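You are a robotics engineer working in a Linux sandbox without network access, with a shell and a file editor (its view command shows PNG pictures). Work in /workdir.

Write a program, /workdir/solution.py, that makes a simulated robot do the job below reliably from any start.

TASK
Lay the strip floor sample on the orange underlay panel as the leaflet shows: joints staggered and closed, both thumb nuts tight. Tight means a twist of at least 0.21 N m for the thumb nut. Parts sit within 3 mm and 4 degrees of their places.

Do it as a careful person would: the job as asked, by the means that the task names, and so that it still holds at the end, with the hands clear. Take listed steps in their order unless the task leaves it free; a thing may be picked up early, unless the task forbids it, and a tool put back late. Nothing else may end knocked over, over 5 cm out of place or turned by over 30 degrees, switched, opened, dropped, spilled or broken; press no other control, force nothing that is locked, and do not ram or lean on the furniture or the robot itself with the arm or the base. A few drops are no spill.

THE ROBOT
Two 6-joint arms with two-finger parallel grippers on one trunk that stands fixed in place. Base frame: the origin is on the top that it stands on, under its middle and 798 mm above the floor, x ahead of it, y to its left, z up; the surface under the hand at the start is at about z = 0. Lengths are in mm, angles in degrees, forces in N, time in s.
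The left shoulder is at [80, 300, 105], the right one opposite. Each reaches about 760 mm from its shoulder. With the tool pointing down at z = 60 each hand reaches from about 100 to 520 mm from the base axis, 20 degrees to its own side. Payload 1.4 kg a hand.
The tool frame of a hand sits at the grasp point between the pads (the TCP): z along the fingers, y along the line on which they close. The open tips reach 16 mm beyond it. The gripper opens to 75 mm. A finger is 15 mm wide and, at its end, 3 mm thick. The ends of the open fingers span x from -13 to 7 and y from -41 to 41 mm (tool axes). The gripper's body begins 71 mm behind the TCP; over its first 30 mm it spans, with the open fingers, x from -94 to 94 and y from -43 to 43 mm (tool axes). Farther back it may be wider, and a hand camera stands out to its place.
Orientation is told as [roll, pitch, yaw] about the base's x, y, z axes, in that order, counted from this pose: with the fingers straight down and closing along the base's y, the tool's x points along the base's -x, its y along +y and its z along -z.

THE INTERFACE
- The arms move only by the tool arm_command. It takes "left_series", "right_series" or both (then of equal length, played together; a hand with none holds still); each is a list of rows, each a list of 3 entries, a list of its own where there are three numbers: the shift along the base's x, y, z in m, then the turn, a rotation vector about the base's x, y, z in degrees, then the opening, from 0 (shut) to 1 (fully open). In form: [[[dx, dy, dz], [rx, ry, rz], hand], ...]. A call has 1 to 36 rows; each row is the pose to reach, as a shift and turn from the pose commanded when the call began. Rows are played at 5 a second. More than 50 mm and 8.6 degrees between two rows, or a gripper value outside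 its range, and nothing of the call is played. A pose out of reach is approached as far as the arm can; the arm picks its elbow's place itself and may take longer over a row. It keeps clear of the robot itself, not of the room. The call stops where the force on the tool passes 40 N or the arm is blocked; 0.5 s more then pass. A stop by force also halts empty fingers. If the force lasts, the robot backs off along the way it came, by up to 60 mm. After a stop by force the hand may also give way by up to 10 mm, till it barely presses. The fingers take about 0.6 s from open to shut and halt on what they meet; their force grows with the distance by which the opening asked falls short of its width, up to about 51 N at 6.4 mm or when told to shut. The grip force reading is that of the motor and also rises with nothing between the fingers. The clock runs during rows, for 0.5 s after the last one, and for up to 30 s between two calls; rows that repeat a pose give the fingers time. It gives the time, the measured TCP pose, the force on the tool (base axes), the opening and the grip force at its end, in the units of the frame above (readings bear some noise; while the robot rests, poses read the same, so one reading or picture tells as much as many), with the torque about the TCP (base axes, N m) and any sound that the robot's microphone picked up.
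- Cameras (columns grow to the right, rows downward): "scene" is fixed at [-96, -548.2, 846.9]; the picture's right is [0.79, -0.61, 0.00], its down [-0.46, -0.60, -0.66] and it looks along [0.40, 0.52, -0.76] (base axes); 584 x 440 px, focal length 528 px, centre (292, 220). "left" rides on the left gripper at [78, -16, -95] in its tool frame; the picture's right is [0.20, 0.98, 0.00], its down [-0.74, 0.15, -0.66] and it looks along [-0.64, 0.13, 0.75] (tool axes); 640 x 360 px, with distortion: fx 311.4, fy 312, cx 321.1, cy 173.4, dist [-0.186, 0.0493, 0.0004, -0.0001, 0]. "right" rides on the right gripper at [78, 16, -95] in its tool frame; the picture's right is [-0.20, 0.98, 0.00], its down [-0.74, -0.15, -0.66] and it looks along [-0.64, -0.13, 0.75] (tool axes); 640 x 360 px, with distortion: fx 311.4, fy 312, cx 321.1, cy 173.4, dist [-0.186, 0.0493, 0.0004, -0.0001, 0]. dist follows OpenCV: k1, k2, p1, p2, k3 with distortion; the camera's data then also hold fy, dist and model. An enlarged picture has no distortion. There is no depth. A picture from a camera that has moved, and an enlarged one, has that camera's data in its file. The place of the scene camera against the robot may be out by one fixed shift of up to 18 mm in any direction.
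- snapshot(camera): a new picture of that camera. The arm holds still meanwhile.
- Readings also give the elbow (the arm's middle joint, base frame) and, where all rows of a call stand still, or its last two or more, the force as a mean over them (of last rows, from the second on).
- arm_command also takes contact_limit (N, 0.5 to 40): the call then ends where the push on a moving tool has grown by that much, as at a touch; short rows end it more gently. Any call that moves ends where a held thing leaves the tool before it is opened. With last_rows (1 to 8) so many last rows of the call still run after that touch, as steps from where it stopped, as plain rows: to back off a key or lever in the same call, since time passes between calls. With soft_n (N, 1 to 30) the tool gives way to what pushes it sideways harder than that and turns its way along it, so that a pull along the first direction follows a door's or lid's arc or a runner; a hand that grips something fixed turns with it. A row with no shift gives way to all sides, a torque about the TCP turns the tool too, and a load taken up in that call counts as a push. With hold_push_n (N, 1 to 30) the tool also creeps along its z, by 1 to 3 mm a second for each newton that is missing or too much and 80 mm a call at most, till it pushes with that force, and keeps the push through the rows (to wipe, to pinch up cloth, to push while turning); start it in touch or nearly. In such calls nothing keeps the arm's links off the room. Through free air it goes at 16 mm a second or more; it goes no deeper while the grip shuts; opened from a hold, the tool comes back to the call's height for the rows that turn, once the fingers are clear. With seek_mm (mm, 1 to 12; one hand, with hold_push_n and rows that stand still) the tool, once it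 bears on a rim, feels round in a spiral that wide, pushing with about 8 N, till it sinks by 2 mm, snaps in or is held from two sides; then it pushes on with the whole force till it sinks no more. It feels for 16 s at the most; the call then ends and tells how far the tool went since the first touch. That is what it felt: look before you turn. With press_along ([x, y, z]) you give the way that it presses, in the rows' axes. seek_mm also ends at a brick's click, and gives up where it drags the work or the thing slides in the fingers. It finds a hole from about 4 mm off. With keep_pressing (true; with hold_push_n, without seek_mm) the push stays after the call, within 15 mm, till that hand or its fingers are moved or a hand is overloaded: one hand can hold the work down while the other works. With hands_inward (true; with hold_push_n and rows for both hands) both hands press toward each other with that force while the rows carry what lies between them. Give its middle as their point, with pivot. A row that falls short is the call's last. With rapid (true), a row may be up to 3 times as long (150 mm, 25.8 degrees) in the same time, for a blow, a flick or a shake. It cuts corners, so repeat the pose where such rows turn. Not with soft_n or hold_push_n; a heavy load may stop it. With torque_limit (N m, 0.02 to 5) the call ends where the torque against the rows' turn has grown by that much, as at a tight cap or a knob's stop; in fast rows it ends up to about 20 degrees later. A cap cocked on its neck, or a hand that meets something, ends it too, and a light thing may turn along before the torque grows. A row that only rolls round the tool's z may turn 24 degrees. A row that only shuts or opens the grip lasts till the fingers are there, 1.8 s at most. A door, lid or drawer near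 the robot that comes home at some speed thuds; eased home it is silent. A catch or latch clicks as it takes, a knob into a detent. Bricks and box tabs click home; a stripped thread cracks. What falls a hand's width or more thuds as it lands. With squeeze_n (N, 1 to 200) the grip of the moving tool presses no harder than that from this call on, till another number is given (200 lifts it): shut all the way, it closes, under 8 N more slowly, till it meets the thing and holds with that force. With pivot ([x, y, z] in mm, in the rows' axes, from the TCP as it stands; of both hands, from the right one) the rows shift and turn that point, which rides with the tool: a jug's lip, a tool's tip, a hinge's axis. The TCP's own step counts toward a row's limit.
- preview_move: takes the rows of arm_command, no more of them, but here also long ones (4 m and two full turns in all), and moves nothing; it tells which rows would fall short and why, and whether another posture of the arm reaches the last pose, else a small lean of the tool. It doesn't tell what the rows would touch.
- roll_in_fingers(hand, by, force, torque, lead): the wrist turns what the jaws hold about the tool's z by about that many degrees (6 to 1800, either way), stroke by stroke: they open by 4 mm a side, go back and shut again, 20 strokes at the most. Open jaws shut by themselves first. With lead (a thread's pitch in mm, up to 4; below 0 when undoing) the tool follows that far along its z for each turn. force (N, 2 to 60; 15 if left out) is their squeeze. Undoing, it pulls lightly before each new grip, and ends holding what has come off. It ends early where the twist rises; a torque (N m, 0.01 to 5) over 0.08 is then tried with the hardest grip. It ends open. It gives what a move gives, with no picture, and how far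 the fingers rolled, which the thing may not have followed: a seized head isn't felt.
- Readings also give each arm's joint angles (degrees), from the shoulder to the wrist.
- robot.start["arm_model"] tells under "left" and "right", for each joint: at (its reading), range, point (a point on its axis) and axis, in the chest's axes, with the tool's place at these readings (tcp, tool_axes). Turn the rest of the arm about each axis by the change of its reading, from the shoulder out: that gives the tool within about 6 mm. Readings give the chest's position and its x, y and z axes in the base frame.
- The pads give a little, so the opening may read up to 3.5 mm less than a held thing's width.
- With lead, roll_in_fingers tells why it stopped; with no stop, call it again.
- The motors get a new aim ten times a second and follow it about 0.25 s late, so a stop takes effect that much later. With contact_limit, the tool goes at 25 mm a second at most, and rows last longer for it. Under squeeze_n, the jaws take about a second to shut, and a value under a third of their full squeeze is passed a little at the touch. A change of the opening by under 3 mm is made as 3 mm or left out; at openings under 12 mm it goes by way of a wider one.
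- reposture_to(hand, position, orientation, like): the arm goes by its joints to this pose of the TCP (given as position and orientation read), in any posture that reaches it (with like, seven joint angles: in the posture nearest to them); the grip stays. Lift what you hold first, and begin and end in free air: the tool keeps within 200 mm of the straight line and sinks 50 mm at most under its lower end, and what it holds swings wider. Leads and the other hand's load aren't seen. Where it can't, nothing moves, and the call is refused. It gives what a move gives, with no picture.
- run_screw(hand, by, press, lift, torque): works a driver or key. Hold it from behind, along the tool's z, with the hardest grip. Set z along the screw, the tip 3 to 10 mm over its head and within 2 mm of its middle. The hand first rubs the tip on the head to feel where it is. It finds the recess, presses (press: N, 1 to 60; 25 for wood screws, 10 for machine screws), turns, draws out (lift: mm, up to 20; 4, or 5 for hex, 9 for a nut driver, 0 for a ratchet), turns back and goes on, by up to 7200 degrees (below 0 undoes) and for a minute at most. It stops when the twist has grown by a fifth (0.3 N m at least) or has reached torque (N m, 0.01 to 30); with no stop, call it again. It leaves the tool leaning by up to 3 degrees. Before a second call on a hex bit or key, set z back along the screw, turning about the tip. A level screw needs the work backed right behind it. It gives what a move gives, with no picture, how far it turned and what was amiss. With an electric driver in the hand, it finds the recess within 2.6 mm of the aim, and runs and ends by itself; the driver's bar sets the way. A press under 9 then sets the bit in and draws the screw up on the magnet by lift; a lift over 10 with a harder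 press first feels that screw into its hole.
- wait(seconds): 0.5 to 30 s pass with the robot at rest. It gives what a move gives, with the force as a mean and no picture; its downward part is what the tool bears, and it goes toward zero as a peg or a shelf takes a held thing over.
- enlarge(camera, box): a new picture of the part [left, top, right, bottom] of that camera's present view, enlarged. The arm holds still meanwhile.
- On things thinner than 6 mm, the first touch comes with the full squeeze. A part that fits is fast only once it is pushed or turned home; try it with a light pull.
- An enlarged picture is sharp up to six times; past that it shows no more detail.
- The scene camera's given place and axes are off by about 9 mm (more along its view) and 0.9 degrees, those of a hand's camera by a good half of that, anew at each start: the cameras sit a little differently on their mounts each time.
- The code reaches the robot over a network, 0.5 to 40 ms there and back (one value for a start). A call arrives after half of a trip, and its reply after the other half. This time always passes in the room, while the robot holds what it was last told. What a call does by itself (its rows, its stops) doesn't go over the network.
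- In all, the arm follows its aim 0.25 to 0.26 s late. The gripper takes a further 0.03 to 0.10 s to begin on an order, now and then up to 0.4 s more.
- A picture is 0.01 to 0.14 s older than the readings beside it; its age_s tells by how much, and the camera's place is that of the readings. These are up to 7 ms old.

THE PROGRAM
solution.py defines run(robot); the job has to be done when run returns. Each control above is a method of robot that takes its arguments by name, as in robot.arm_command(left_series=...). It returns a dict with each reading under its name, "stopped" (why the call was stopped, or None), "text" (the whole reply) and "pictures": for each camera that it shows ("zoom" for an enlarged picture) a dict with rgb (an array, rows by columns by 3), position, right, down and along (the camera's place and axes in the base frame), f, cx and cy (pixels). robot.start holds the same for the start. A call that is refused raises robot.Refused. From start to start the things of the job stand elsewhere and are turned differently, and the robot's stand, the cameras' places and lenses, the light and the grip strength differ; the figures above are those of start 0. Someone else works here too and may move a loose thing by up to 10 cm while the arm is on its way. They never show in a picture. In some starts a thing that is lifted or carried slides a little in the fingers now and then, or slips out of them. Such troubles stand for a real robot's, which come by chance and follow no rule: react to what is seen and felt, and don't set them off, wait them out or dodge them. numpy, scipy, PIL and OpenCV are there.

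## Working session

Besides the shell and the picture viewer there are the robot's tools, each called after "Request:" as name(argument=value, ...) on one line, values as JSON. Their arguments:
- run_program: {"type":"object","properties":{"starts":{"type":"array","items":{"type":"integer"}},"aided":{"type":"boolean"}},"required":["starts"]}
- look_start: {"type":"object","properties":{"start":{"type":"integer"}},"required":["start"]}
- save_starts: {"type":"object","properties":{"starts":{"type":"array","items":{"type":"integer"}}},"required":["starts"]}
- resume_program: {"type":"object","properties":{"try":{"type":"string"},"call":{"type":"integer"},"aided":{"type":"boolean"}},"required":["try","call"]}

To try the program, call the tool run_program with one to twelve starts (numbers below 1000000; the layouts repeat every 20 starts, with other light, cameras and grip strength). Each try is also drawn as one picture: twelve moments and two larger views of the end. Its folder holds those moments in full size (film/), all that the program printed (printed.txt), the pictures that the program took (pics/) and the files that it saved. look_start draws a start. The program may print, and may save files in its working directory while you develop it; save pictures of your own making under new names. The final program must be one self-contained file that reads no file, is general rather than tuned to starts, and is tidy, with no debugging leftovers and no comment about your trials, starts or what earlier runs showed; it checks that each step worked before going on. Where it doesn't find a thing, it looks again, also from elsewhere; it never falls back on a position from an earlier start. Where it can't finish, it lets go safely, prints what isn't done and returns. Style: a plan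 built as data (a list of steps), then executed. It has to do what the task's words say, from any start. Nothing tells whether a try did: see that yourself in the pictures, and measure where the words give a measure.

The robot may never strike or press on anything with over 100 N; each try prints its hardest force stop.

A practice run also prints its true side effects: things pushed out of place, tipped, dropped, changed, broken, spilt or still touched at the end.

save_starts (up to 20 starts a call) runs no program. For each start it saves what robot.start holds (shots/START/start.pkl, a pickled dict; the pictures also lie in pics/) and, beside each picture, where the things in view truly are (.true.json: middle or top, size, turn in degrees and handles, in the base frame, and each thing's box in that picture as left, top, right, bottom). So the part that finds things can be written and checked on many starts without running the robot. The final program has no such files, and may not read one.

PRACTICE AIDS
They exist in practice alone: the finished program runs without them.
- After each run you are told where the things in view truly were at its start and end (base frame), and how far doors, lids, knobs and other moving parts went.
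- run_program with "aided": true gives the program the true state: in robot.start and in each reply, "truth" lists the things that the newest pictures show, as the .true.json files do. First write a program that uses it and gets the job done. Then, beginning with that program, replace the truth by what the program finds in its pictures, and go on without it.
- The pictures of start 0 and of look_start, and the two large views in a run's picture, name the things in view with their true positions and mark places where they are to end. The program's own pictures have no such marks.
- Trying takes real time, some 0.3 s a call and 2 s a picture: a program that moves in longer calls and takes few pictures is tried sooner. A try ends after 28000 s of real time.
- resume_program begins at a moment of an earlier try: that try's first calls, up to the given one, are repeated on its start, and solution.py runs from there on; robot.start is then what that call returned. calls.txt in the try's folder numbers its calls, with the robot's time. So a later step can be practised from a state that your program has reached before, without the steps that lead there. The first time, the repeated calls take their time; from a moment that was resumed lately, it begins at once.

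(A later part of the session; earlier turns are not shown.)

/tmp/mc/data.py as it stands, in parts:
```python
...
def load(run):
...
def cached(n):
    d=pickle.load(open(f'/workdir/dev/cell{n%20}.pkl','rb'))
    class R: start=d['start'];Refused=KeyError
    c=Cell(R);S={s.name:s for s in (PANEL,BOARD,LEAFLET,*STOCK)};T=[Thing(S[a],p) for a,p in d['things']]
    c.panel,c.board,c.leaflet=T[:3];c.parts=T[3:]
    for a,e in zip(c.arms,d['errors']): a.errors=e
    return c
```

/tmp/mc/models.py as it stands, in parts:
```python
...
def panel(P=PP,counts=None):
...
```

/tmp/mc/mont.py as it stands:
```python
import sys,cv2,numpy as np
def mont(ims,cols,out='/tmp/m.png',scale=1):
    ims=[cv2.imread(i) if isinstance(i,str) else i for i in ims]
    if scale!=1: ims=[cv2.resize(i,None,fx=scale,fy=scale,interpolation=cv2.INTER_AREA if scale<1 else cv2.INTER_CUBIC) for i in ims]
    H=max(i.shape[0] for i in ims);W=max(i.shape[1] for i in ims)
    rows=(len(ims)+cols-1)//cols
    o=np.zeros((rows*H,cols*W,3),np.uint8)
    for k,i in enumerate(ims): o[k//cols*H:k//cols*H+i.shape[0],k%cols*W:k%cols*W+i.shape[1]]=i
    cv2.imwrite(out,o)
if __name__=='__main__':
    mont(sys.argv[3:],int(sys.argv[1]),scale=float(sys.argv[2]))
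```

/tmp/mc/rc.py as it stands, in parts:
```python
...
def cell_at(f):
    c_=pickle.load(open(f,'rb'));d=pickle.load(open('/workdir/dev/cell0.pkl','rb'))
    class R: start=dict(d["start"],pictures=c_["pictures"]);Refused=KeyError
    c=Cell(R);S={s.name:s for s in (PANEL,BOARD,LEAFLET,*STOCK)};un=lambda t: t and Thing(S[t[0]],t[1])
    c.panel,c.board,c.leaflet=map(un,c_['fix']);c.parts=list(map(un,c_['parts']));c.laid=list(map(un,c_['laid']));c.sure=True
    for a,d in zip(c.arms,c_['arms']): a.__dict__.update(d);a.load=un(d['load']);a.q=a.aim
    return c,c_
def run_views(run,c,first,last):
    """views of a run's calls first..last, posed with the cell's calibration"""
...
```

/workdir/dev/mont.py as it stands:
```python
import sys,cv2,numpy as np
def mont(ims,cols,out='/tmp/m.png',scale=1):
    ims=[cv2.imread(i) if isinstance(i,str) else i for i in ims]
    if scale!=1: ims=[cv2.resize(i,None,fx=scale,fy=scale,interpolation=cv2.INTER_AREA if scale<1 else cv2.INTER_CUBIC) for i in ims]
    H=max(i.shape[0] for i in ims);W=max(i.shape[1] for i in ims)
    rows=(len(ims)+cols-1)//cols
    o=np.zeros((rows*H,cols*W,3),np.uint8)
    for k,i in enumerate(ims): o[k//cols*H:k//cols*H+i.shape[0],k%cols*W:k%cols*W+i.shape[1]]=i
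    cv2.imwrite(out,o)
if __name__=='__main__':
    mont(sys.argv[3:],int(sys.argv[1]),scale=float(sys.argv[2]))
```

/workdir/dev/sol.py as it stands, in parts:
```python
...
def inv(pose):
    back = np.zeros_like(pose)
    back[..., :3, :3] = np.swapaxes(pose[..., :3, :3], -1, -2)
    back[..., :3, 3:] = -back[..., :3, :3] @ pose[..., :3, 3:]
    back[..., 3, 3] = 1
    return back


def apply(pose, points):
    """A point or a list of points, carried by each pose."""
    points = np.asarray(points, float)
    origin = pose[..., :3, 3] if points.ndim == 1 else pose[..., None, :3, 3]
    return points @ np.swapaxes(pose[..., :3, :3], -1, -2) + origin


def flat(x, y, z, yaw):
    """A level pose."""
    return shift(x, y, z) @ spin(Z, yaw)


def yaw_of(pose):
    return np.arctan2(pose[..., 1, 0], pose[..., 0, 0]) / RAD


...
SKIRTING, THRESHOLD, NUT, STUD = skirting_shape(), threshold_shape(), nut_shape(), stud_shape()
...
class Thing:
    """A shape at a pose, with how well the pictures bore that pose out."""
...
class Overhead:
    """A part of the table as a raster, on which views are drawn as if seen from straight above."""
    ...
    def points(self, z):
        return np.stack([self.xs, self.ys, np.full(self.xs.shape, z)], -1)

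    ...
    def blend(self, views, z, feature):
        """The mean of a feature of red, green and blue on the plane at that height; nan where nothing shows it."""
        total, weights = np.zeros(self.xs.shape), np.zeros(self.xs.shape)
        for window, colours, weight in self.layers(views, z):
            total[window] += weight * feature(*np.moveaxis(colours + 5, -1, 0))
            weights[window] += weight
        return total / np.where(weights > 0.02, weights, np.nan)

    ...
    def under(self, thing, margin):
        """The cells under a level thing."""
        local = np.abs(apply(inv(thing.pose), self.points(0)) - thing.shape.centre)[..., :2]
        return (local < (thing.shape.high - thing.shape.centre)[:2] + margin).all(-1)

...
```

View /tmp/m.png

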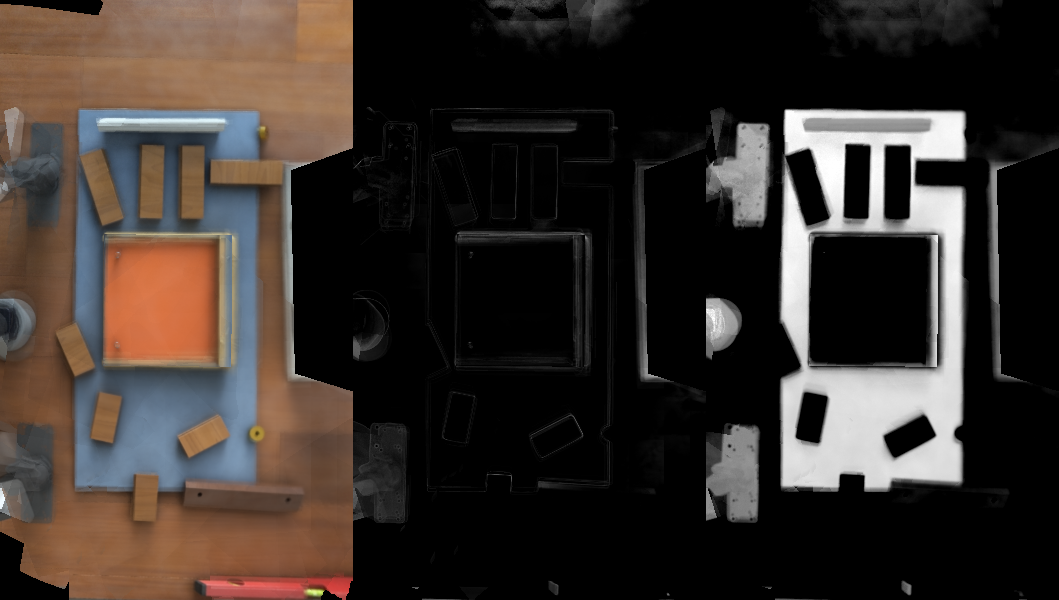

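```bash
cd /workdir/dev; export OMP_NUM_THREADS=1 OPENBLAS_NUM_THREADS=1; cat d2.py; cat > r2.py <<'E'
from rc import *
import os,cv2,sys
def surveys():
    for n in range(100,116):
        c,V,d=load(n);c2=cached(n);c.board,c.leaflet,c.parts=c2.board,c2.leaflet,c2.parts;yield n,c,V
    for run in sorted(glob.glob('/workdir/runs/02[34]_*')):
        c,k=cell_at(sorted(glob.glob(run+'/ck_*'))[0]);yield int(run[-3:]),c,run_views(run,c,0,k['n'])
if __name__=='__main__':
  for n,c,V in surveys():
    sk=[p for p in c.parts if p.shape is SKIRTING] or [Thing(SKIRTING,flat(320,396,9,0))]
    m=c.panel.centre;o=Overhead(m-(420,620,0),m+(420,620,0),4);f=lambda r,g,b:(b-r)/(r+g+b)
    h=o.blend(V,9,f);w,b=np.nanpercentile(h,(35,93));bb=np.nanmedian(h[o.under(c.board,-10)&~o.under(c.panel,10)]);b2=np.nanpercentile(h[o.under(c.board,0)],75)
    hs=o.blend(V,30,f);g=o.blend(V,30,lambda r,g,b:g);loc=apply(inv(flat(*sk[0].centre,yaw_of(sk[0].pose))),o.points(30));u=(abs(loc[...,0])<110)&(abs(loc[...,1])<10)
    print(n,np.array([w,b,bb,b2,np.nanmedian(hs[u]),np.nanmedian(hs[u])-b2]).round(3).tolist(),round(np.nanmedian(g[u])),round(np.nanmedian(g[o.under(c.board,-10)&~o.under(c.panel,10)])))
E
python3 r2.py
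```

```text
from data import *
import time,sys
dev.say=lambda *a: 0
for n in map(int,sys.argv[1:]):
    c,V,d=load(n);t=time.time();T=truth(n,c.panel.pose);dev.G['cand']=[]
    c.board=find_board(c,V);c.leaflet=find_leaflet(c,V);t1=time.time()-t
    m=c.board.centre
    F=Search(c,V,m-(330,620,0),m+(380,620,0),False).find(STOCK,[]);C=dev.G['cand']
    out=[]
    for sh in STOCK:
        o=[]
        for x in [x for x in F if x.shape is sh]+sorted([x for x in C if x.shape is sh and not any(overlap(x,f) for f in F)],key=lambda x:-quality(x))[:1]:
            tt=min([y for y in T if y[0] is sh],key=lambda y:norm(y[1]-x.centre));e=norm(tt[1]-x.centre)
            dy=(yaw_of(x.pose)-tt[2]+180)%360-180 if sh is not NUT else 0;dt=tilt_of(x.pose)-tt[3]
            o.append((f"{quality(x)*100:.0f}" if x in F else f"({quality(x)*100:.0f})")+(f"[{e:.0f}mm {dy:.0f}d t{dt:.0f}]" if x in F and (e>4.5 or abs(dy)>2.5 or abs(dt)>5) else ''))
        out.append(sh.name[:3]+' '+' '.join(o)+(' MISSING' if sum(x.shape is sh for x in F)<STOCK[sh] else ''))
    print(n,f'{time.time()-t:.0f}s',' | '.join(out),flush=True)
100 [-0.25, 0.094, 0.083, 0.092, -0.009, -0.101] 183 103
101 [-0.297, 0.052, 0.04, 0.05, -0.045, -0.095] 206 110
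102 [-0.288, 0.041, 0.002, 0.037, -0.049, -0.086] 196 110
103 [-0.288, 0.05, 0.016, 0.047, -0.035, -0.083] 216 130
104 [-0.313, 0.042, 0.033, 0.041, -0.079, -0.119] 135 94
105 [-0.275, 0.067, 0.046, 0.064, -0.043, -0.107] 162 115
106 [-0.289, 0.055, 0.041, 0.054, -0.049, -0.102] 193 118
107 [-0.294, 0.05, 0.03, 0.048, -0.046, -0.094] 179 104
108 [-0.264, 0.084, 0.076, 0.082, -0.003, -0.085] 246 126
109 [-0.289, 0.055, 0.038, 0.053, -0.047, -0.1] 220 105
110 [-0.284, 0.053, 0.008, 0.05, -0.08, -0.13] 112 105
111 [-0.29, 0.052, 0.042, 0.051, -0.067, -0.117] 123 112
112 [-0.281, 0.058, 0.042, 0.056, -0.039, -0.095] 204 120
113 [-0.302, 0.043, 0.031, 0.041, -0.067, -0.107] 159 104
114 [-0.277, 0.067, 0.036, 0.065, -0.028, -0.093] 235 108
115 [-0.291, 0.058, 0.026, 0.056, -0.058, -0.114] 190 109
209 [-0.277, 0.066, 0.052, 0.064, -0.016, -0.081] 232 97
214 [-0.324, 0.022, -0.01, 0.021, -0.014, -0.035] 257 112
216 [-0.265, 0.078, 0.058, 0.076, -0.026, -0.102] 202 107
217 [-0.279, 0.07, 0.056, 0.069, -0.047, -0.116] 163 109
218 [-0.252, 0.097, 0.086, 0.097, -0.031, -0.128] 149 99
219 [-0.276, 0.067, 0.058, 0.065, -0.043, -0.108] 151 118
219 [-0.275, 0.067, 0.057, 0.066, -0.041, -0.107] 148 116
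300 [-0.217, 0.119, 0.11, 0.118, 0.024, -0.094] 149 106
301 [-0.28, 0.07, 0.059, 0.069, -0.045, -0.114] 170 126
302 [-0.291, 0.049, 0.015, 0.048, -0.05, -0.097] 187 120
303 [-0.289, 0.062, 0.028, 0.057, -0.051, -0.108] 197 105
304 [-0.295, 0.053, 0.048, 0.053, -0.055, -0.107] 163 108
305 [-0.31, 0.05, 0.019, 0.048, -0.079, -0.127] 120 89
306 [-0.283, 0.059, 0.047, 0.058, -0.034, -0.092] 155 113
307 [-0.288, 0.054, 0.028, 0.049, -0.053, -0.102] 214 120
308 [-0.323, 0.029, 0.018, 0.028, -0.029, -0.057] 241 102
310 [-0.299, 0.041, 0.004, 0.039, -0.086, -0.125] 127 98
312 [-0.298, 0.047, 0.037, 0.046, -0.047, -0.093] 208 104
```

```bash
cd /workdir; dev/lg 312 '   (glide|settle)|tighten|stroke ' | tail -45;  dev/lg 219 '   (glide|settle)|tighten|stroke ' | sed -n '/STEP threshold/,$p' | head -150
```

```text
 STOP right 1641.4 stopped in row 5 (right hand): the torque grew by the amount asked; the commanded pose is now the measured one
[143] nut thumb nut s0.89 e[0.33 0.33] n54 [-0.37 0.11 0.04 -0.13 -0.08 -0. ] 40.3 t 1651.4
TRUE thumb nut [-89.3 -100.6 48. ] 8.0 0 panel [457.0, 3.0] 89.0
CHECKPOINT call 883 right thumb nut t 1652.4
STEP right thumb nut
move thumb nut right 22.8 True [8.68 0. 21.72 0. 54. 0. ]
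[144] inspect thumb nut s0.68 e[0.33 0.33] n117 [0.81 4.23 3.64 1.22 9.51 -0.89] [0.75 0.75 0.73 0.53 0.51] t 1658.9
move thumb nut right 17.6 True [4.39 2.53 23.06 -46.66 -12.5 -143.59]
[145] last thumb nut s0.87 e[0.33 0.33] n56 [-0.62 -0.46 0.71 -0.41 -0.6 -0.16] 0.87 t 1666.0
width 28.1 53.8
[146] held thumb nut s0.90 e[0.33 0.33] n41 [1.57 0.45 -0.92 0.03 0.07 -0. ] t 1684.5
move thumb nut left 10.0 False [5.15 2.97 20.07 -54.23 -14.53 -141.29]
TROUBLE right thumb nut the left camera can't get a view
[147] refind panel s0.71 e[0.63 0.78] n664 [-2.24 -2.43 1.11 0.02 -0.08 0.52] t 1745.6
move thumb nut left 11.0 False [4.21 4.21 20.07 -48.97 -20.28 -127.56]
TROUBLE right thumb nut the left camera can't get a view
[148] refind panel s0.73 e[0.66 0.83] n903 [0.7 -0.43 0.62 0.04 0.04 0.05] t 1786.2
move thumb nut left 12.7 False [4.21 4.21 20.07 -48.97 -20.28 -127.56]
TROUBLE right thumb nut the left camera can't get a view
[149] refind panel s0.73 e[0.63 0.84] n990 [-0.37 0.04 1.44 -0.13 -0.11 0.05] t 1826.0
move thumb nut left 14.0 False [4.39 2.53 20.56 -46.66 -12.5 -143.59]
TROUBLE right thumb nut the left camera can't get a view
[150] refind panel s0.70 e[0.63 0.8 ] n895 [0.95 -0.65 -0.31 -0.01 -0.26 0.16] t 1866.0
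move thumb nut left 12.5 False [-5.75 -1.54 20.07 5.5 -41.76 14.32]
TROUBLE right thumb nut the left camera can't get a view
[151] refind panel s0.75 e[0.73 0.83] n730 [-1.23 1.07 1.12 -0.17 -0.06 -0.22] t 1911.7
move thumb nut left 15.1 False [-5.75 -1.54 22.57 5.5 -41.76 14.32]
TROUBLE right thumb nut the left camera can't get a view
[152] refind panel s0.77 e[0.65 0.8 ] n961 [0.33 0.17 0.91 -0.01 -0.17 -0.02] t 1964.1
move thumb nut left 16.4 False [-5.07 0. 23.06 0. -36. 0. ]
TROUBLE right thumb nut the left camera can't get a view
[153] refind panel s0.73 e[0.77 0.83] n1071 [-0.29 -0.94 -0.56 -0.01 0.2 0.1 ] t 2007.8
move thumb nut left 14.9 False [-5.07 0. 23.06 0. -36. 0. ]
TROUBLE right thumb nut the left camera can't get a view
TRUE long floor strip [-46.8 -10.8 32. ] 0.0 0 panel [457.0, 3.0] 89.0
TRUE short floor strip [73.2 -9.7 32. ] 0.0 0 panel [457.0, 3.0] 89.0
TRUE short floor strip [72.6 80.3 32. ] 0.0 0 panel [457.0, 3.0] 89.0
TRUE long floor strip [-47.4 80.2 32. ] 0.0 0 panel [457.0, 3.0] 89.0
TRUE long floor strip [48.4 34.8 32. ] 0.0 0 panel [457.0, 3.0] 89.0
TRUE short floor strip [-71.6 34.8 32. ] 0.0 0 panel [457.0, 3.0] 89.0
TRUE short floor strip [-71. -56.2 32. ] 1.0 0 panel [457.0, 3.0] 89.0
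TRUE long floor strip [49. -55.2 32. ] 0.0 0 panel [457.0, 3.0] 89.0
TRUE skirting board [1.1 110. 66. ] 0.0 0 panel [457.0, 3.0] 89.0
TRUE threshold bar [1.7 -100. 32. ] 1.0 0 panel [457.0, 3.0] 89.0
TRUE thumb nut [-89.3 -100.6 48. ] 8.0 0 panel [457.0, 3.0] 89.0
STEP threshold bar
move threshold bar right 13.8 False [43.31 0. 23.38 -55.62 0. 171.19]
[97] inspect threshold bar s0.75 e[0.63 0.88] n320 [-1.34 -1.49 0.14 0.89 0.58 -0.44] [0.77 0.76 0.55] t 1026.9
move threshold bar right 13.8 False [43.31 0. 23.38 -55.62 0. 171.19]
[98] last threshold bar s0.89 e[0.33 0.78] n84 [1.12 1. 0.88 0.29 -0.03 0.35] 0.71 t 1029.8
width 48.5 54.2
sighting 0.93 [-50. 25. 14.]
[99] panel panel s0.89 e[0.33 0.91] n70 [-0.22 -1.23 -0. -0.2 -0.03 -0.05] t 1043.0
[100] held threshold bar s0.76 e[0.33 0.33] n44 [-0.86 0.02 0.26 0.28 -0.33 -0.08] t 1043.0
lean -3.0
TRUE threshold bar [-1.3 -95. 59. ] 0.0 3 panel [447.0, -167.0] 89.0
[101] held threshold bar s0.75 e[0.33 0.33] n44 [-0.1 0.16 0.15 0.46 0.04 -0.04] t 1059.3
on pins at [-1.19 -0.56 28.31 0.1 -0.12 -0.31]
TRUE threshold bar [-1.3 -95. 59. ] 0.0 4 panel [447.0, -167.0] 89.0
sighting 0.92 [-50. 25. 14.]
[102] panel panel s0.43 e[0.33 0.68] n68 [-0.31 0.5 -0.1 -0.02 -0.01 0.35] t 1062.8
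TROUBLE threshold bar the panel isn't where it was
[103] refind panel s0.75 e[0.78 0.85] n1090 [-0.84 -0.27 -1.12 -0.17 0.11 0.2 ] t 1106.0
sighting 0.92 [-50. 25. 14.]
[104] panel panel s0.84 e[0.33 0.9 ] n77 [1.26 -0.84 0.1 -0.16 0.02 -0.1 ] t 1113.7
[105] held threshold bar s0.79 e[0.33 0.33] n44 [-0.3 0.14 0.1 0.53 -0.14 -0.11] t 1113.7
lean -3.0
TRUE threshold bar [-0.3 -96. 60. ] 0.0 4 panel [447.0, -167.0] 89.0
[106] held threshold bar s0.75 e[0.33 0.33] n44 [0.24 0.08 0.01 0.16 0.19 0.03] t 1129.5
on pins at [0.84 -0.52 28.36 -0.64 -0.06 -0.12]
TRUE threshold bar [0.7 -97. 59. ] 0.0 5 panel [447.0, -167.0] 89.0
sighting 0.92 [-50. 25. 14.]
[107] panel panel s0.85 e[0.33 0.91] n75 [0.6 0.16 -0. -0.06 -0.02 -0.03] t 1133.0
[108] held threshold bar s0.76 e[0.33 0.33] n44 [-0.17 0.17 0.05 0.52 0. -0.06] t 1133.0
TRUE threshold bar [-1.3 -99. 55. ] 0.0 5 panel [447.0, -167.0] 89.0
[109] held threshold bar s0.75 e[0.33 0.33] n44 [-0.08 0.2 -0.01 0.72 -0.25 -0.07] t 1141.2
on pins at [-0.48 -2.13 17.58 0.5 -0.2 -0.25]
TRUE threshold bar [-0.3 -99. 48. ] 0.0 5 panel [447.0, -167.0] 89.0
TRUE threshold bar [0.7 -100. 48. ] 0.0 5 panel [447.0, -167.0] 89.0
[110] panel panel s0.65 e[0.71 0.67] n138 [-0.55 -16.99 -2.48 -0.31 -0.45 0.24] t 1148.9
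TROUBLE threshold bar the panel isn't where it was
[111] refind panel s0.74 e[0.75 0.77] n932 [-0.34 -0.07 -0.98 -0.12 -0.1 -0.2 ] t 1187.7
[112] panel panel s0.86 e[0.88 0.73] n111 [-0.17 -0.35 0.83 -0.03 0.04 -0.07] t 1190.4
[113] panel panel s0.71 e[0.92 0.88] n111 [0.16 0.17 0.87 -0.19 0.09 -0.01] t 1192.1
[114] laid threshold bar s0.80 e[0.75 0.86] n308 [0.51 -0.64 -0.14 0.34 -0.03 0.13] t 1192.1
laid at [0.51 -0.64 -0.14 0.34 -0.03 0.13]
TRUE threshold bar [0.8 -101. 32. ] 0.0 0 panel [447.0, -167.0] 89.0
CHECKPOINT call 612 left thumb nut t 1193.2
STEP left thumb nut
move thumb nut right 9.3 False [1.31 4.9 20.56 -32.85 -25.2 -101.09]
[115] inspect thumb nut s0.54 e[0.33 0.33] n108 [-2.56 -0.86 0.88 -2.38 1.84 0.22] [0.54 0.55 0.42 0.4 0.41] t 1206.8
move thumb nut right 9.5 False [0. 5.07 20.56 -28.19 -28.19 -86.76]
[116] last thumb nut s0.90 e[0.33 0.33] n50 [1.13 -0.33 0.9 0.31 -0.64 0.01] 0.9 t 1211.7
width 28.5 54.4
sighting 1.05 [25. 25. 14.]
[117] stud stud s0.57 e[0.55 0.5 ] n16 [-3.85 0.04 0.02 0. -0. -0. ] t 1221.3
[118] held thumb nut s0.92 e[0.33 0.33] n37 [-0.16 0.54 1.03 1.18 -1.13 -0. ] t 1221.3
TRUE thumb nut [-92.2 -101.6 57. ] -155.0 1 panel [447.0, -167.0] 89.0
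TRUE thumb nut [-93.2 -104.6 57. ] -155.0 1 panel [447.0, -167.0] 89.0
first turn 105.0 [11. 44. 58. 63. -32. 49.] [-4.1, -1.5, -2.7] [-1.35 0.46 0.73 0.34 0.58 -104.85]
TRUE thumb nut [-93.2 -103.6 57. ] -260.0 1 panel [447.0, -167.0] 89.0
sighting 1.08 [25. 25. 14.]
[119] stud stud s0.56 e[0.64 0.57] n31 [2.26 -0.19 0.05 0. -0. -0. ] t 1254.3
[120] held thumb nut s0.91 e[0.33 0.33] n37 [0.12 0.82 0.24 -0.28 0.2 0. ] t 1254.3
TRUE thumb nut [-89.5 -101.2 55. ] -144.0 0 panel [447.0, -168.0] 88.0
TRUE thumb nut [-89.5 -101.2 55. ] -144.0 0 panel [447.0, -168.0] 88.0
first turn 105.0 [11. 44. 58. 64. -31. 49.] [3.9, -0.2, 1.2] [-1.01 1.66 0.16 0.83 -0.67 -105.45]
TRUE thumb nut [-89.5 -101.2 55. ] -249.0 0 panel [447.0, -168.0] 88.0
strokes right 90 [-3.58 2.07 22.36 -7.85 -29.31 -29.31]
[121] nut thumb nut s0.94 e[0.33 0.33] n52 [-1.58 0.28 1.61 -0.17 -0.06 -0. ] 49.6 t 1293.7
[122] nut thumb nut s0.94 e[0.33 0.33] n54 [-0.53 0.84 -0.23 -0.13 -0.07 0. ] 48.8 t 1315.2
[123] nut thumb nut s0.93 e[0.33 0.33] n55 [0.47 0.38 0.01 -0.07 -0. -0. ] 48.1 t 1336.9
[124] nut thumb nut s0.93 e[0.33 0.33] n54 [-0.55 -0.42 -0.06 -0.11 -0.06 -0. ] 47.5 t 1358.3
[125] nut thumb nut s0.93 e[0.33 0.33] n55 [0.96 -0.13 0.5 -0.07 0.02 -0. ] 47.3 t 1379.3
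[126] nut thumb nut s0.95 e[0.33 0.33] n54 [-1.15 -0.26 -0.66 -0.12 -0.07 -0. ] 46.1 t 1400.5
[127] nut thumb nut s0.94 e[0.33 0.33] n55 [0.58 0.19 0.67 -0.08 -0.03 -0. ] 46.1 t 1421.8
[128] nut thumb nut s0.94 e[0.33 0.33] n54 [-0.86 -0.4 -0.4 -0.1 -0.11 -0. ] 45.1 t 1443.2
[129] nut thumb nut s0.95 e[0.33 0.33] n55 [0.28 0.1 -0.28 -0.08 -0.05 -0. ] 44.2 t 1465.0
[130] nut thumb nut s0.93 e[0.33 0.33] n55 [1.08 -0.12 1.11 -0.13 -0. -0. ] 44.7 t 1486.5
[131] nut thumb nut s0.94 e[0.33 0.33] n54 [-1.32 -0.3 -0.41 -0.14 -0.08 0. ] 43.6 t 1507.7
[132] nut thumb nut s0.95 e[0.33 0.33] n54 [-0.31 -0.25 -0.36 -0.09 -0.03 -0. ] 42.7 t 1529.3
 STOP right 1545.2 stopped in row 5 (right hand): the torque grew by the amount asked; the commanded pose is now the measured one
[133] nut thumb nut s0.95 e[0.33 0.33] n54 [0.51 0.74 -0.8 -0.08 -0. 0. ] 41.5 t 1552.8
TRUE thumb nut [-90.3 -99.6 48. ] -172.0 0 panel [448.0, -169.0] 89.0
CHECKPOINT call 797 right thumb nut t 1553.8
STEP right thumb nut
move thumb nut left 15.8 True [3.99 -1.07 20.86 42.81 -5.64 159.78]
[134] inspect thumb nut s0.84 e[0.33 0.33] n106 [2.11 -1.76 1.67 -1.8 1.34 1.14] [0.79 0.79 0.8 0.38 0.4 ] t 1563.6
move thumb nut left 15.6 True [3.58 -2.07 20.86 39. -10.45 145.55]
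[135] last thumb nut s0.92 e[0.33 0.33] n51 [0.35 -0.29 -0.29 0.19 -0.06 0.11] 0.92 t 1567.5
width 27.8 54.2
[136] held thumb nut s0.90 e[0.33 0.33] n34 [-1.55 -0.03 1.43 -0.12 -0.28 0. ] t 1587.4
move thumb nut right 14.1 True [-0.03 0.04 20.14 -3.14 -5.44 -59.94]
[137] inspect thumb nut s0.69 e[0.33 0.33] n117 [0.66 0.34 0.31 0. 0.22 -149.61] [0.7 0.71] t 1610.6
move thumb nut right 14.1 True [-0. -0.05 20.14 4.71 -4.71 89.91]
[138] last thumb nut s0.75 e[0.33 0.33] n58 [0.77 -0.64 0.06 0.08 -0.04 -0. ] 0.75 t 1615.5
width 27.8 53.8
[139] held thumb nut s0.89 e[0.33 0.33] n35 [-0.59 0.6 -0.05 -0.14 0.26 0. ] t 1623.3
move thumb nut right 14.1 False [-0. -5.95 20.07 32.85 -32.85 85.58]
[140] inspect thumb nut s0.64 e[0.33 0.33] n117 [0.11 -0.78 0.01 -0.1 0.64 0.98] [0.7 0.71] t 1638.6
move thumb nut right 14.0 False [-0. -5.95 20.07 32.85 -32.85 85.58]
[141] last thumb nut s0.91 e[0.33 0.33] n53 [-0.07 0.06 -0.5 0.35 -0.32 0.04] 0.91 t 1643.3
width 27.0 54.0
sighting 1.15 [25. 25. 14.]
[142] stud stud s0.44 e[0.43 0.39] n31 [0.72 2.02 0.11 0. -0. 0. ] t 1656.1
TROUBLE right thumb nut the stud isn't where it was
 STOP right 1689.3 stopped in row 6 (right hand): the held thing left the tool; the commanded pose is now the measured one
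TROUBLE right thumb nut the thumb nut slipped out of the fingers
[143] refind panel s0.68 e[0.78 0.66] n1019 [-1.35 -0.44 0.39 -0.03 -0.17 -0.33] t 1730.9
move thumb nut right 14.7 False [5.95 -0. 20.07 64.51 -0. 168.04]
[144] inspect thumb nut s0.65 e[0.33 0.33] n101 [0.12 2.02 2.25 1.04 -2.36 -0.43] [0.71 0.75 0.68 0.46 0.46] t 1740.6
move thumb nut right 14.8 False [5.95 -0. 22.57 64.51 -0. 168.04]
[145] last thumb nut s0.92 e[0.33 0.33] n41 [0.03 -0.56 0.1 -0.15 -0.36 -0.06] 0.92 t 1745.0
width 26.6 54.3
sighting 1.14 [25. 25. 14.]
[146] stud stud s0.47 e[0.33 0.28] n31 [-0.87 1.59 0.06 0. 0. 0. ] t 1757.2
[147] held thumb nut s0.93 e[0.33 0.33] n40 [1.52 -0.16 0.36 -0.14 -0.48 0. ] t 1757.2
TRUE thumb nut [87.8 -102.5 59. ] -233.0 1 panel [448.0, -169.0] 89.0
TRUE thumb nut [-91.3 -99.6 48. ] -172.0 0 panel [448.0, -169.0] 89.0
TRUE thumb nut [89.9 -105.4 57. ] -233.0 2 panel [448.0, -169.0] 89.0
TRUE thumb nut [-91.3 -99.6 48. ] -172.0 0 panel [448.0, -169.0] 89.0
first turn 75.0 [29. 47. 56. 51. -30. 34.] [-4.7, -2.9, -0.7] [1.51 2.55 1.37 0.91 0.01 -74.84]
TRUE thumb nut [85.8 -103.5 57. ] 52.0 2 panel [448.0, -169.0] 89.0
TRUE thumb nut [-91.3 -99.6 48. ] -172.0 0 panel [448.0, -169.0] 89.0
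sighting 1.14 [25. 25. 14.]
[148] stud stud s0.44 e[0.33 0.28] n31 [0.83 1.15 -0.04 -0. 0. -0. ] t 1793.3
TROUBLE right thumb nut the stud isn't where it was
[149] refind panel s0.75 e[0.77 0.86] n924 [-0.76 0.58 0.32 -0.07 -0.18 0.13] t 1837.9
sighting 1.14 [25. 25. 14.]
[150] stud stud s0.00 e[0.] n0 [-0. -0. 0. 0. 0. 0.] t 1844.4
TROUBLE right thumb nut the stud isn't where it was
[151] refind panel s0.67 e[0.65 0.71] n678 [0.46 -0.9 -1.07 -0. -0.14 -0.06] t 1888.7
sighting 1.14 [25. 25. 14.]
[152] stud stud s0.00 e[0.] n0 [0. 0. 0. 0. 0. 0.] t 1895.4
TROUBLE right thumb nut the stud isn't where it was
 STOP right 1940.2 stopped in row 5 (right hand): the held thing left the tool; the commanded pose is now the measured one
TROUBLE right thumb nut the thumb nut slipped out of the fingers
[153] refind panel s0.80 e[0.82 0.77] n793 [-0.05 0.91 0.35 -0. -0.2 -0.05] t 1980.6
[154] refind panel s0.80 e[0.82 0.77] n792 [0. 0. 0.35 -0. -0.2 0. ] t 2005.2
[155] refind panel s0.80 e[0.82 0.77] n792 [-0. 0. 0.35 -0. -0.2 0. ] t 2029.4
[156] refind panel s0.75 e[0.76 0.76] n805 [-0.14 -0.23 0.28 -0.02 -0.2 0.06] t 2062.3
[157] refind panel s0.75 e[0.76 0.76] n803 [-0. 0. 0.28 -0.02 -0.2 0. ] t 2062.3
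TROUBLE right thumb nut no thumb nut is to be found
[158] refind panel s0.69 e[0.75 0.77] n820 [0.06 -0.96 -1.82 -0.07 0.04 -0.17] t 2109.8
[159] refind panel s0.75 e[0.76 0.83] n825 [-0.58 0.54 -0.29 -0. -0.15 0.13] t 2136.1
[160] refind panel s0.72 e[0.75 0.88] n830 [0.3 0.2 -0.21 -0.08 -0.28 0.03] t 2161.8
[161] refind panel s0.74 e[0.76 0.85] n857 [-0.19 -0.28 -0.25 -0.02 -0.21 -0.04] t 2185.1
[162] refind panel s0.73 e[0.73 0.89] n908 [0.11 0.29 -0.46 0.02 -0.24 -0.03] t 2185.1
TROUBLE right thumb nut no thumb nut is to be found
TRUE long floor strip [-47.4 81.2 32. ] 0.0 0 panel [448.0, -169.0] 89.0
TRUE short floor strip [-72.6 35.7 32. ] 0.0 0 panel [448.0, -169.0] 89.0
TRUE short floor strip [73.6 80.3 32. ] 0.0 0 panel [448.0, -169.0] 89.0
TRUE long floor strip [47.4 34.8 32. ] 0.0 0 panel [448.0, -169.0] 89.0
TRUE long floor strip [-47.9 -8.8 32. ] 0.0 0 panel [448.0, -169.0] 89.0
TRUE short floor strip [73.2 -9.7 32. ] 0.0 0 panel [448.0, -169.0] 89.0
```

```bash
cd /workdir/runs/024_start219; python3 ../../dev/mont.py 2 0.75 n117* n119* n142* n146* n148* n150*
```

```text
(no output)
```

View /tmp/m.png

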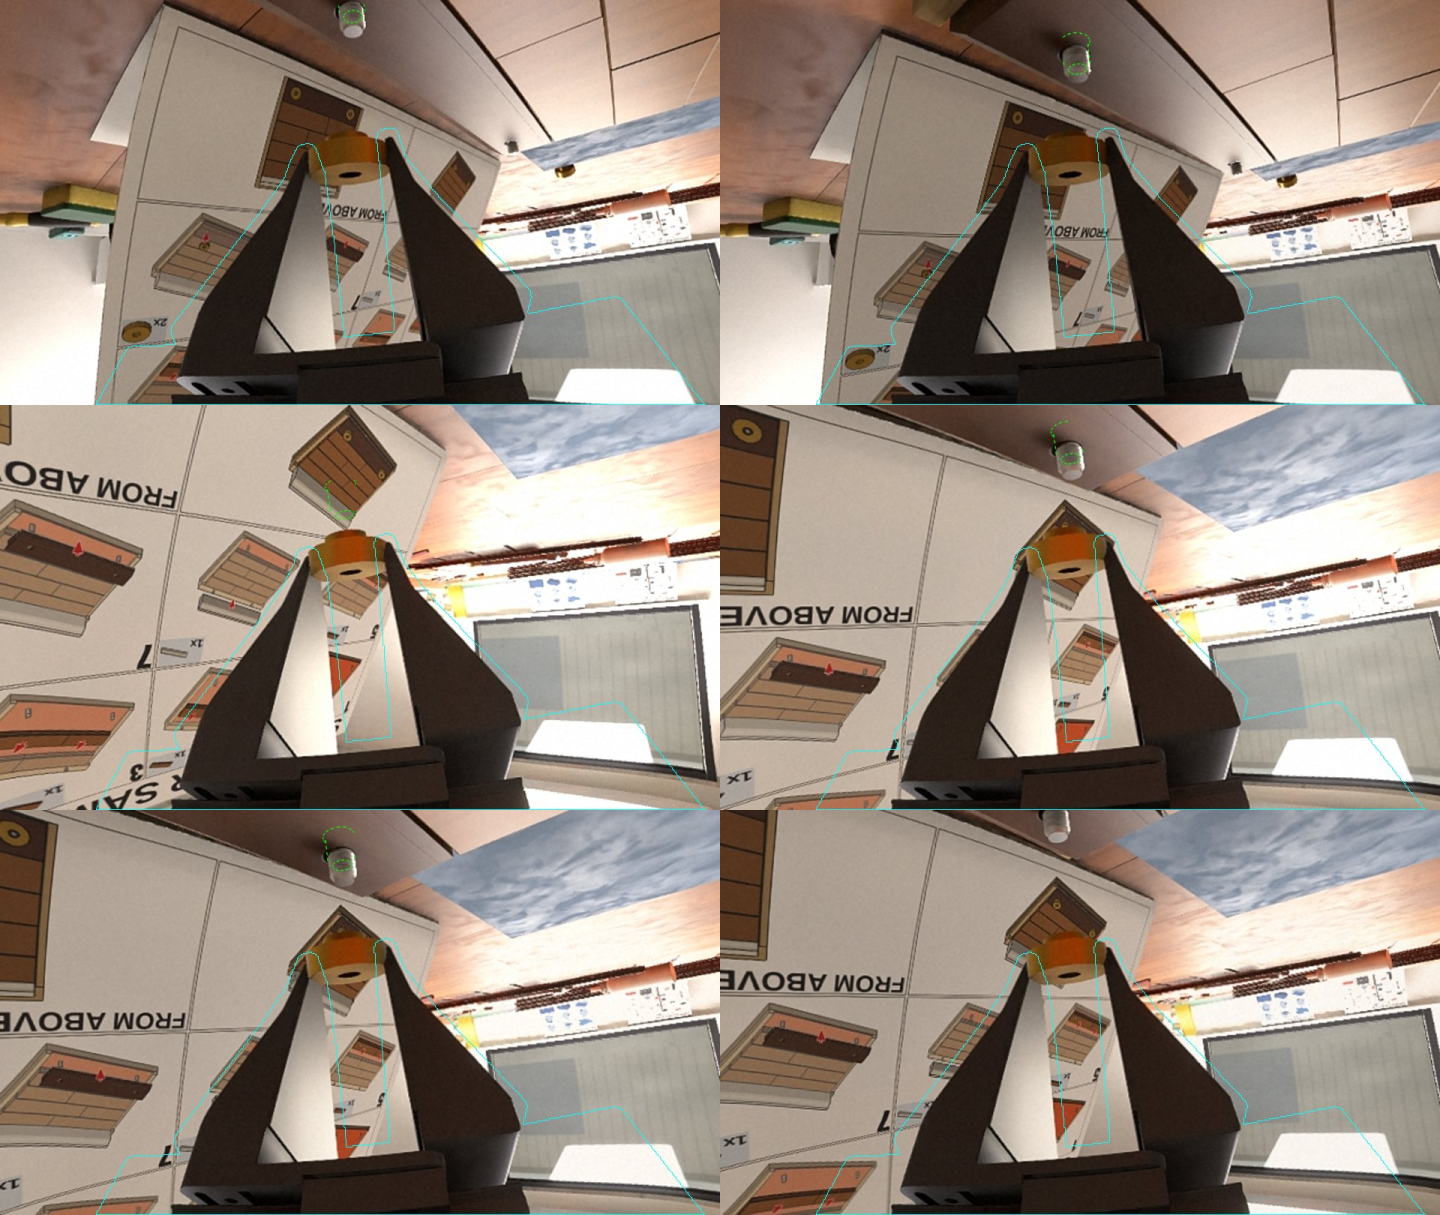

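```bash
cd /workdir/runs; grep -h -E "stud stud" 023_*/log.txt 024_*/log.txt -H | sed -E 's/ +/ /g' | cut -c1-120; grep -c "first turn" 02[34]*/log.txt
```

```text
023_start209/log.txt:[120] stud stud s0.62 e[0.53 0.63] n30 [-0.82 -0. -0.07 0.01 0. -0. ] t 1428.8
023_start209/log.txt:[130] stud stud s0.82 e[0.5 0.33] n31 [ 3.08 1.77 0.19 -0. -0. 0. ] t 1660.0
023_start214/log.txt:[118] stud stud s0.77 e[0.33 0.33] n24 [0.31 1.64 0.05 0. 0. 0. ] t 1196.8
023_start214/log.txt:[128] stud stud s0.90 e[0.54 0.33] n31 [0.13 2.79 0.19 0. 0. 0. ] t 1442.5
023_start217/log.txt:[95] stud stud s0.74 e[0.24 0.33] n31 [ 0.84 0.09 0.1 0. 0. -0. ] t 1069.3
023_start217/log.txt:[105] stud stud s0.87 e[0.33 0.52] n31 [-1.25 -1.61 0.09 0. 0. -0. ] t 1304.4
023_start218/log.txt:[109] stud stud s0.74 e[0.53 0.33] n31 [ 0.71 -0.28 0.07 0. 0. -0. ] t 1214.3
023_start218/log.txt:[124] stud stud s0.83 e[0.54 0.33] n31 [-1.12 -0.53 0.06 0. 0. -0. ] t 1532.3
024_start219/log.txt:[117] stud stud s0.57 e[0.55 0.5 ] n16 [-3.85 0.04 0.02 0. -0. -0. ] t 1221.3
024_start219/log.txt:[119] stud stud s0.56 e[0.64 0.57] n31 [ 2.26 -0.19 0.05 0. -0. -0. ] t 1254.3
024_start219/log.txt:[142] stud stud s0.44 e[0.43 0.39] n31 [ 0.72 2.02 0.11 0. -0. 0. ] t 1656.1
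024_start219/log.txt:[146] stud stud s0.47 e[0.33 0.28] n31 [-0.87 1.59 0.06 0. 0. 0. ] t 1757.2
024_start219/log.txt:[148] stud stud s0.44 e[0.33 0.28] n31 [ 0.83 1.15 -0.04 -0. 0. -0. ] t 1793.3
024_start219/log.txt:[150] stud stud s0.00 e[0.] n0 [-0. -0. 0. 0. 0. 0.] t 1844.4
024_start219/log.txt:[152] stud stud s0.00 e[0.] n0 [0. 0. 0. 0. 0. 0.] t 1895.4
024_start301/log.txt:[86] stud stud s0.75 e[0.44 0.33] n31 [ 0.08 -0.04 -0.06 0. -0.01 -0. ] t 904.4
024_start301/log.txt:[97] stud stud s0.82 e[0.5 0.33] n31 [ 0.57 3.16 0.06 -0. -0. -0. ] t 1179.2
024_start302/log.txt:[88] stud stud s0.78 e[0.4 0.33] n30 [ 0.46 -0.73 0.18 0.01 0.01 0. ] t 882.3
024_start302/log.txt:[100] stud stud s0.79 e[0.33 0.54] n31 [ 2.91 -0.57 0.07 -0. -0. -0. ] t 1177.7
024_start302/log.txt:[102] stud stud s0.79 e[0.33 0.54] n31 [ 0.11 0.32 0.1 -0. -0. -0. ] t 1213.1
024_start303/log.txt:[103] stud stud s0.81 e[0.33 0.51] n31 [-1.88 -0.76 0.25 -0. -0. -0. ] t 1046.2
024_start303/log.txt:[114] stud stud s0.78 e[0.38 0.65] n30 [-1.28 1.95 0.13 0. -0. 0. ] t 1294.4
024_start304/log.txt:[113] stud stud s0.85 e[0.67 0.67] n31 [-0.9 0.02 0.12 0. 0. -0. ] t 1126.3
024_start304/log.txt:[130] stud stud s0.83 e[0.33 0.33] n27 [ 1.09 3.44 0.08 0. 0. -0. ] t 1456.2
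024_start305/log.txt:[93] stud stud s0.64 e[0.46 0.26] n31 [-0.26 0.47 0.1 0. 0. 0. ] t 917.6
024_start305/log.txt:[104] stud stud s0.76 e[0.33 0.45] n30 [ 2.39 -0.25 -0.26 0. 0. 0. ] t 1180.3
024_start306/log.txt:[100] stud stud s0.80 e[0.33 0.38] n31 [-0.09 0.26 0.11 0. -0. 0. ] t 1031.0
024_start306/log.txt:[111] stud stud s0.87 e[0.49 0.33] n31 [-0.71 2.37 -0.25 -0. -0. -0. ] t 1290.1
024_start307/log.txt:[106] stud stud s0.68 e[0.67 0.64] n30 [ 1.46 1.04 -0.04 0.01 0. -0. ] t 1181.3
024_start307/log.txt:[118] stud stud s0.75 e[0.63 0.67] n31 [ 0.64 -0.41 -0.03 0.01 -0. 0. ] t 1454.7
024_start308/log.txt:[92] stud stud s0.76 e[0.33 0.4 ] n30 [ 0.71 -0.96 0.05 -0.01 -0. 0. ] t 899.1
024_start308/log.txt:[94] stud stud s0.69 e[0.33 0.45] n30 [-0.39 -0.37 0.02 -0. 0. 0. ] t 931.6
024_start308/log.txt:[108] stud stud s0.79 e[0.33 0.54] n30 [ 1.21 -0.29 0.02 0. 0. -0. ] t 1218.6
024_start310/log.txt:[94] stud stud s0.76 e[0.58 0.69] n31 [-0.84 0.95 0.08 0. 0. 0. ] t 975.0
024_start310/log.txt:[109] stud stud s0.67 e[0.33 0.37] n30 [ 0.61 3.06 0.07 -0. -0. 0. ] t 1269.3
024_start312/log.txt:[115] stud stud s0.82 e[0.33 0.51] n30 [-1.5 -1.41 0.13 -0. 0. -0. ] t 1146.4
024_start312/log.txt:[117] stud stud s0.79 e[0.33 0.42] n31 [-0.85 1.21 0.15 -0. 0. 0. ] t 1181.9
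023_start209/log.txt:2
023_start214/log.txt:2
023_start216/log.txt:0
023_start217/log.txt:2
023_start218/log.txt:2
023_start219/log.txt:0
024_start219/log.txt:3
024_start300/log.txt:0
024_start301/log.txt:2
024_start302/log.txt:3
024_start303/log.txt:2
024_start304/log.txt:2
024_start305/log.txt:2
024_start306/log.txt:2
024_start307/log.txt:2
024_start308/log.txt:3
024_start310/log.txt:2
024_start312/log.txt:2
```

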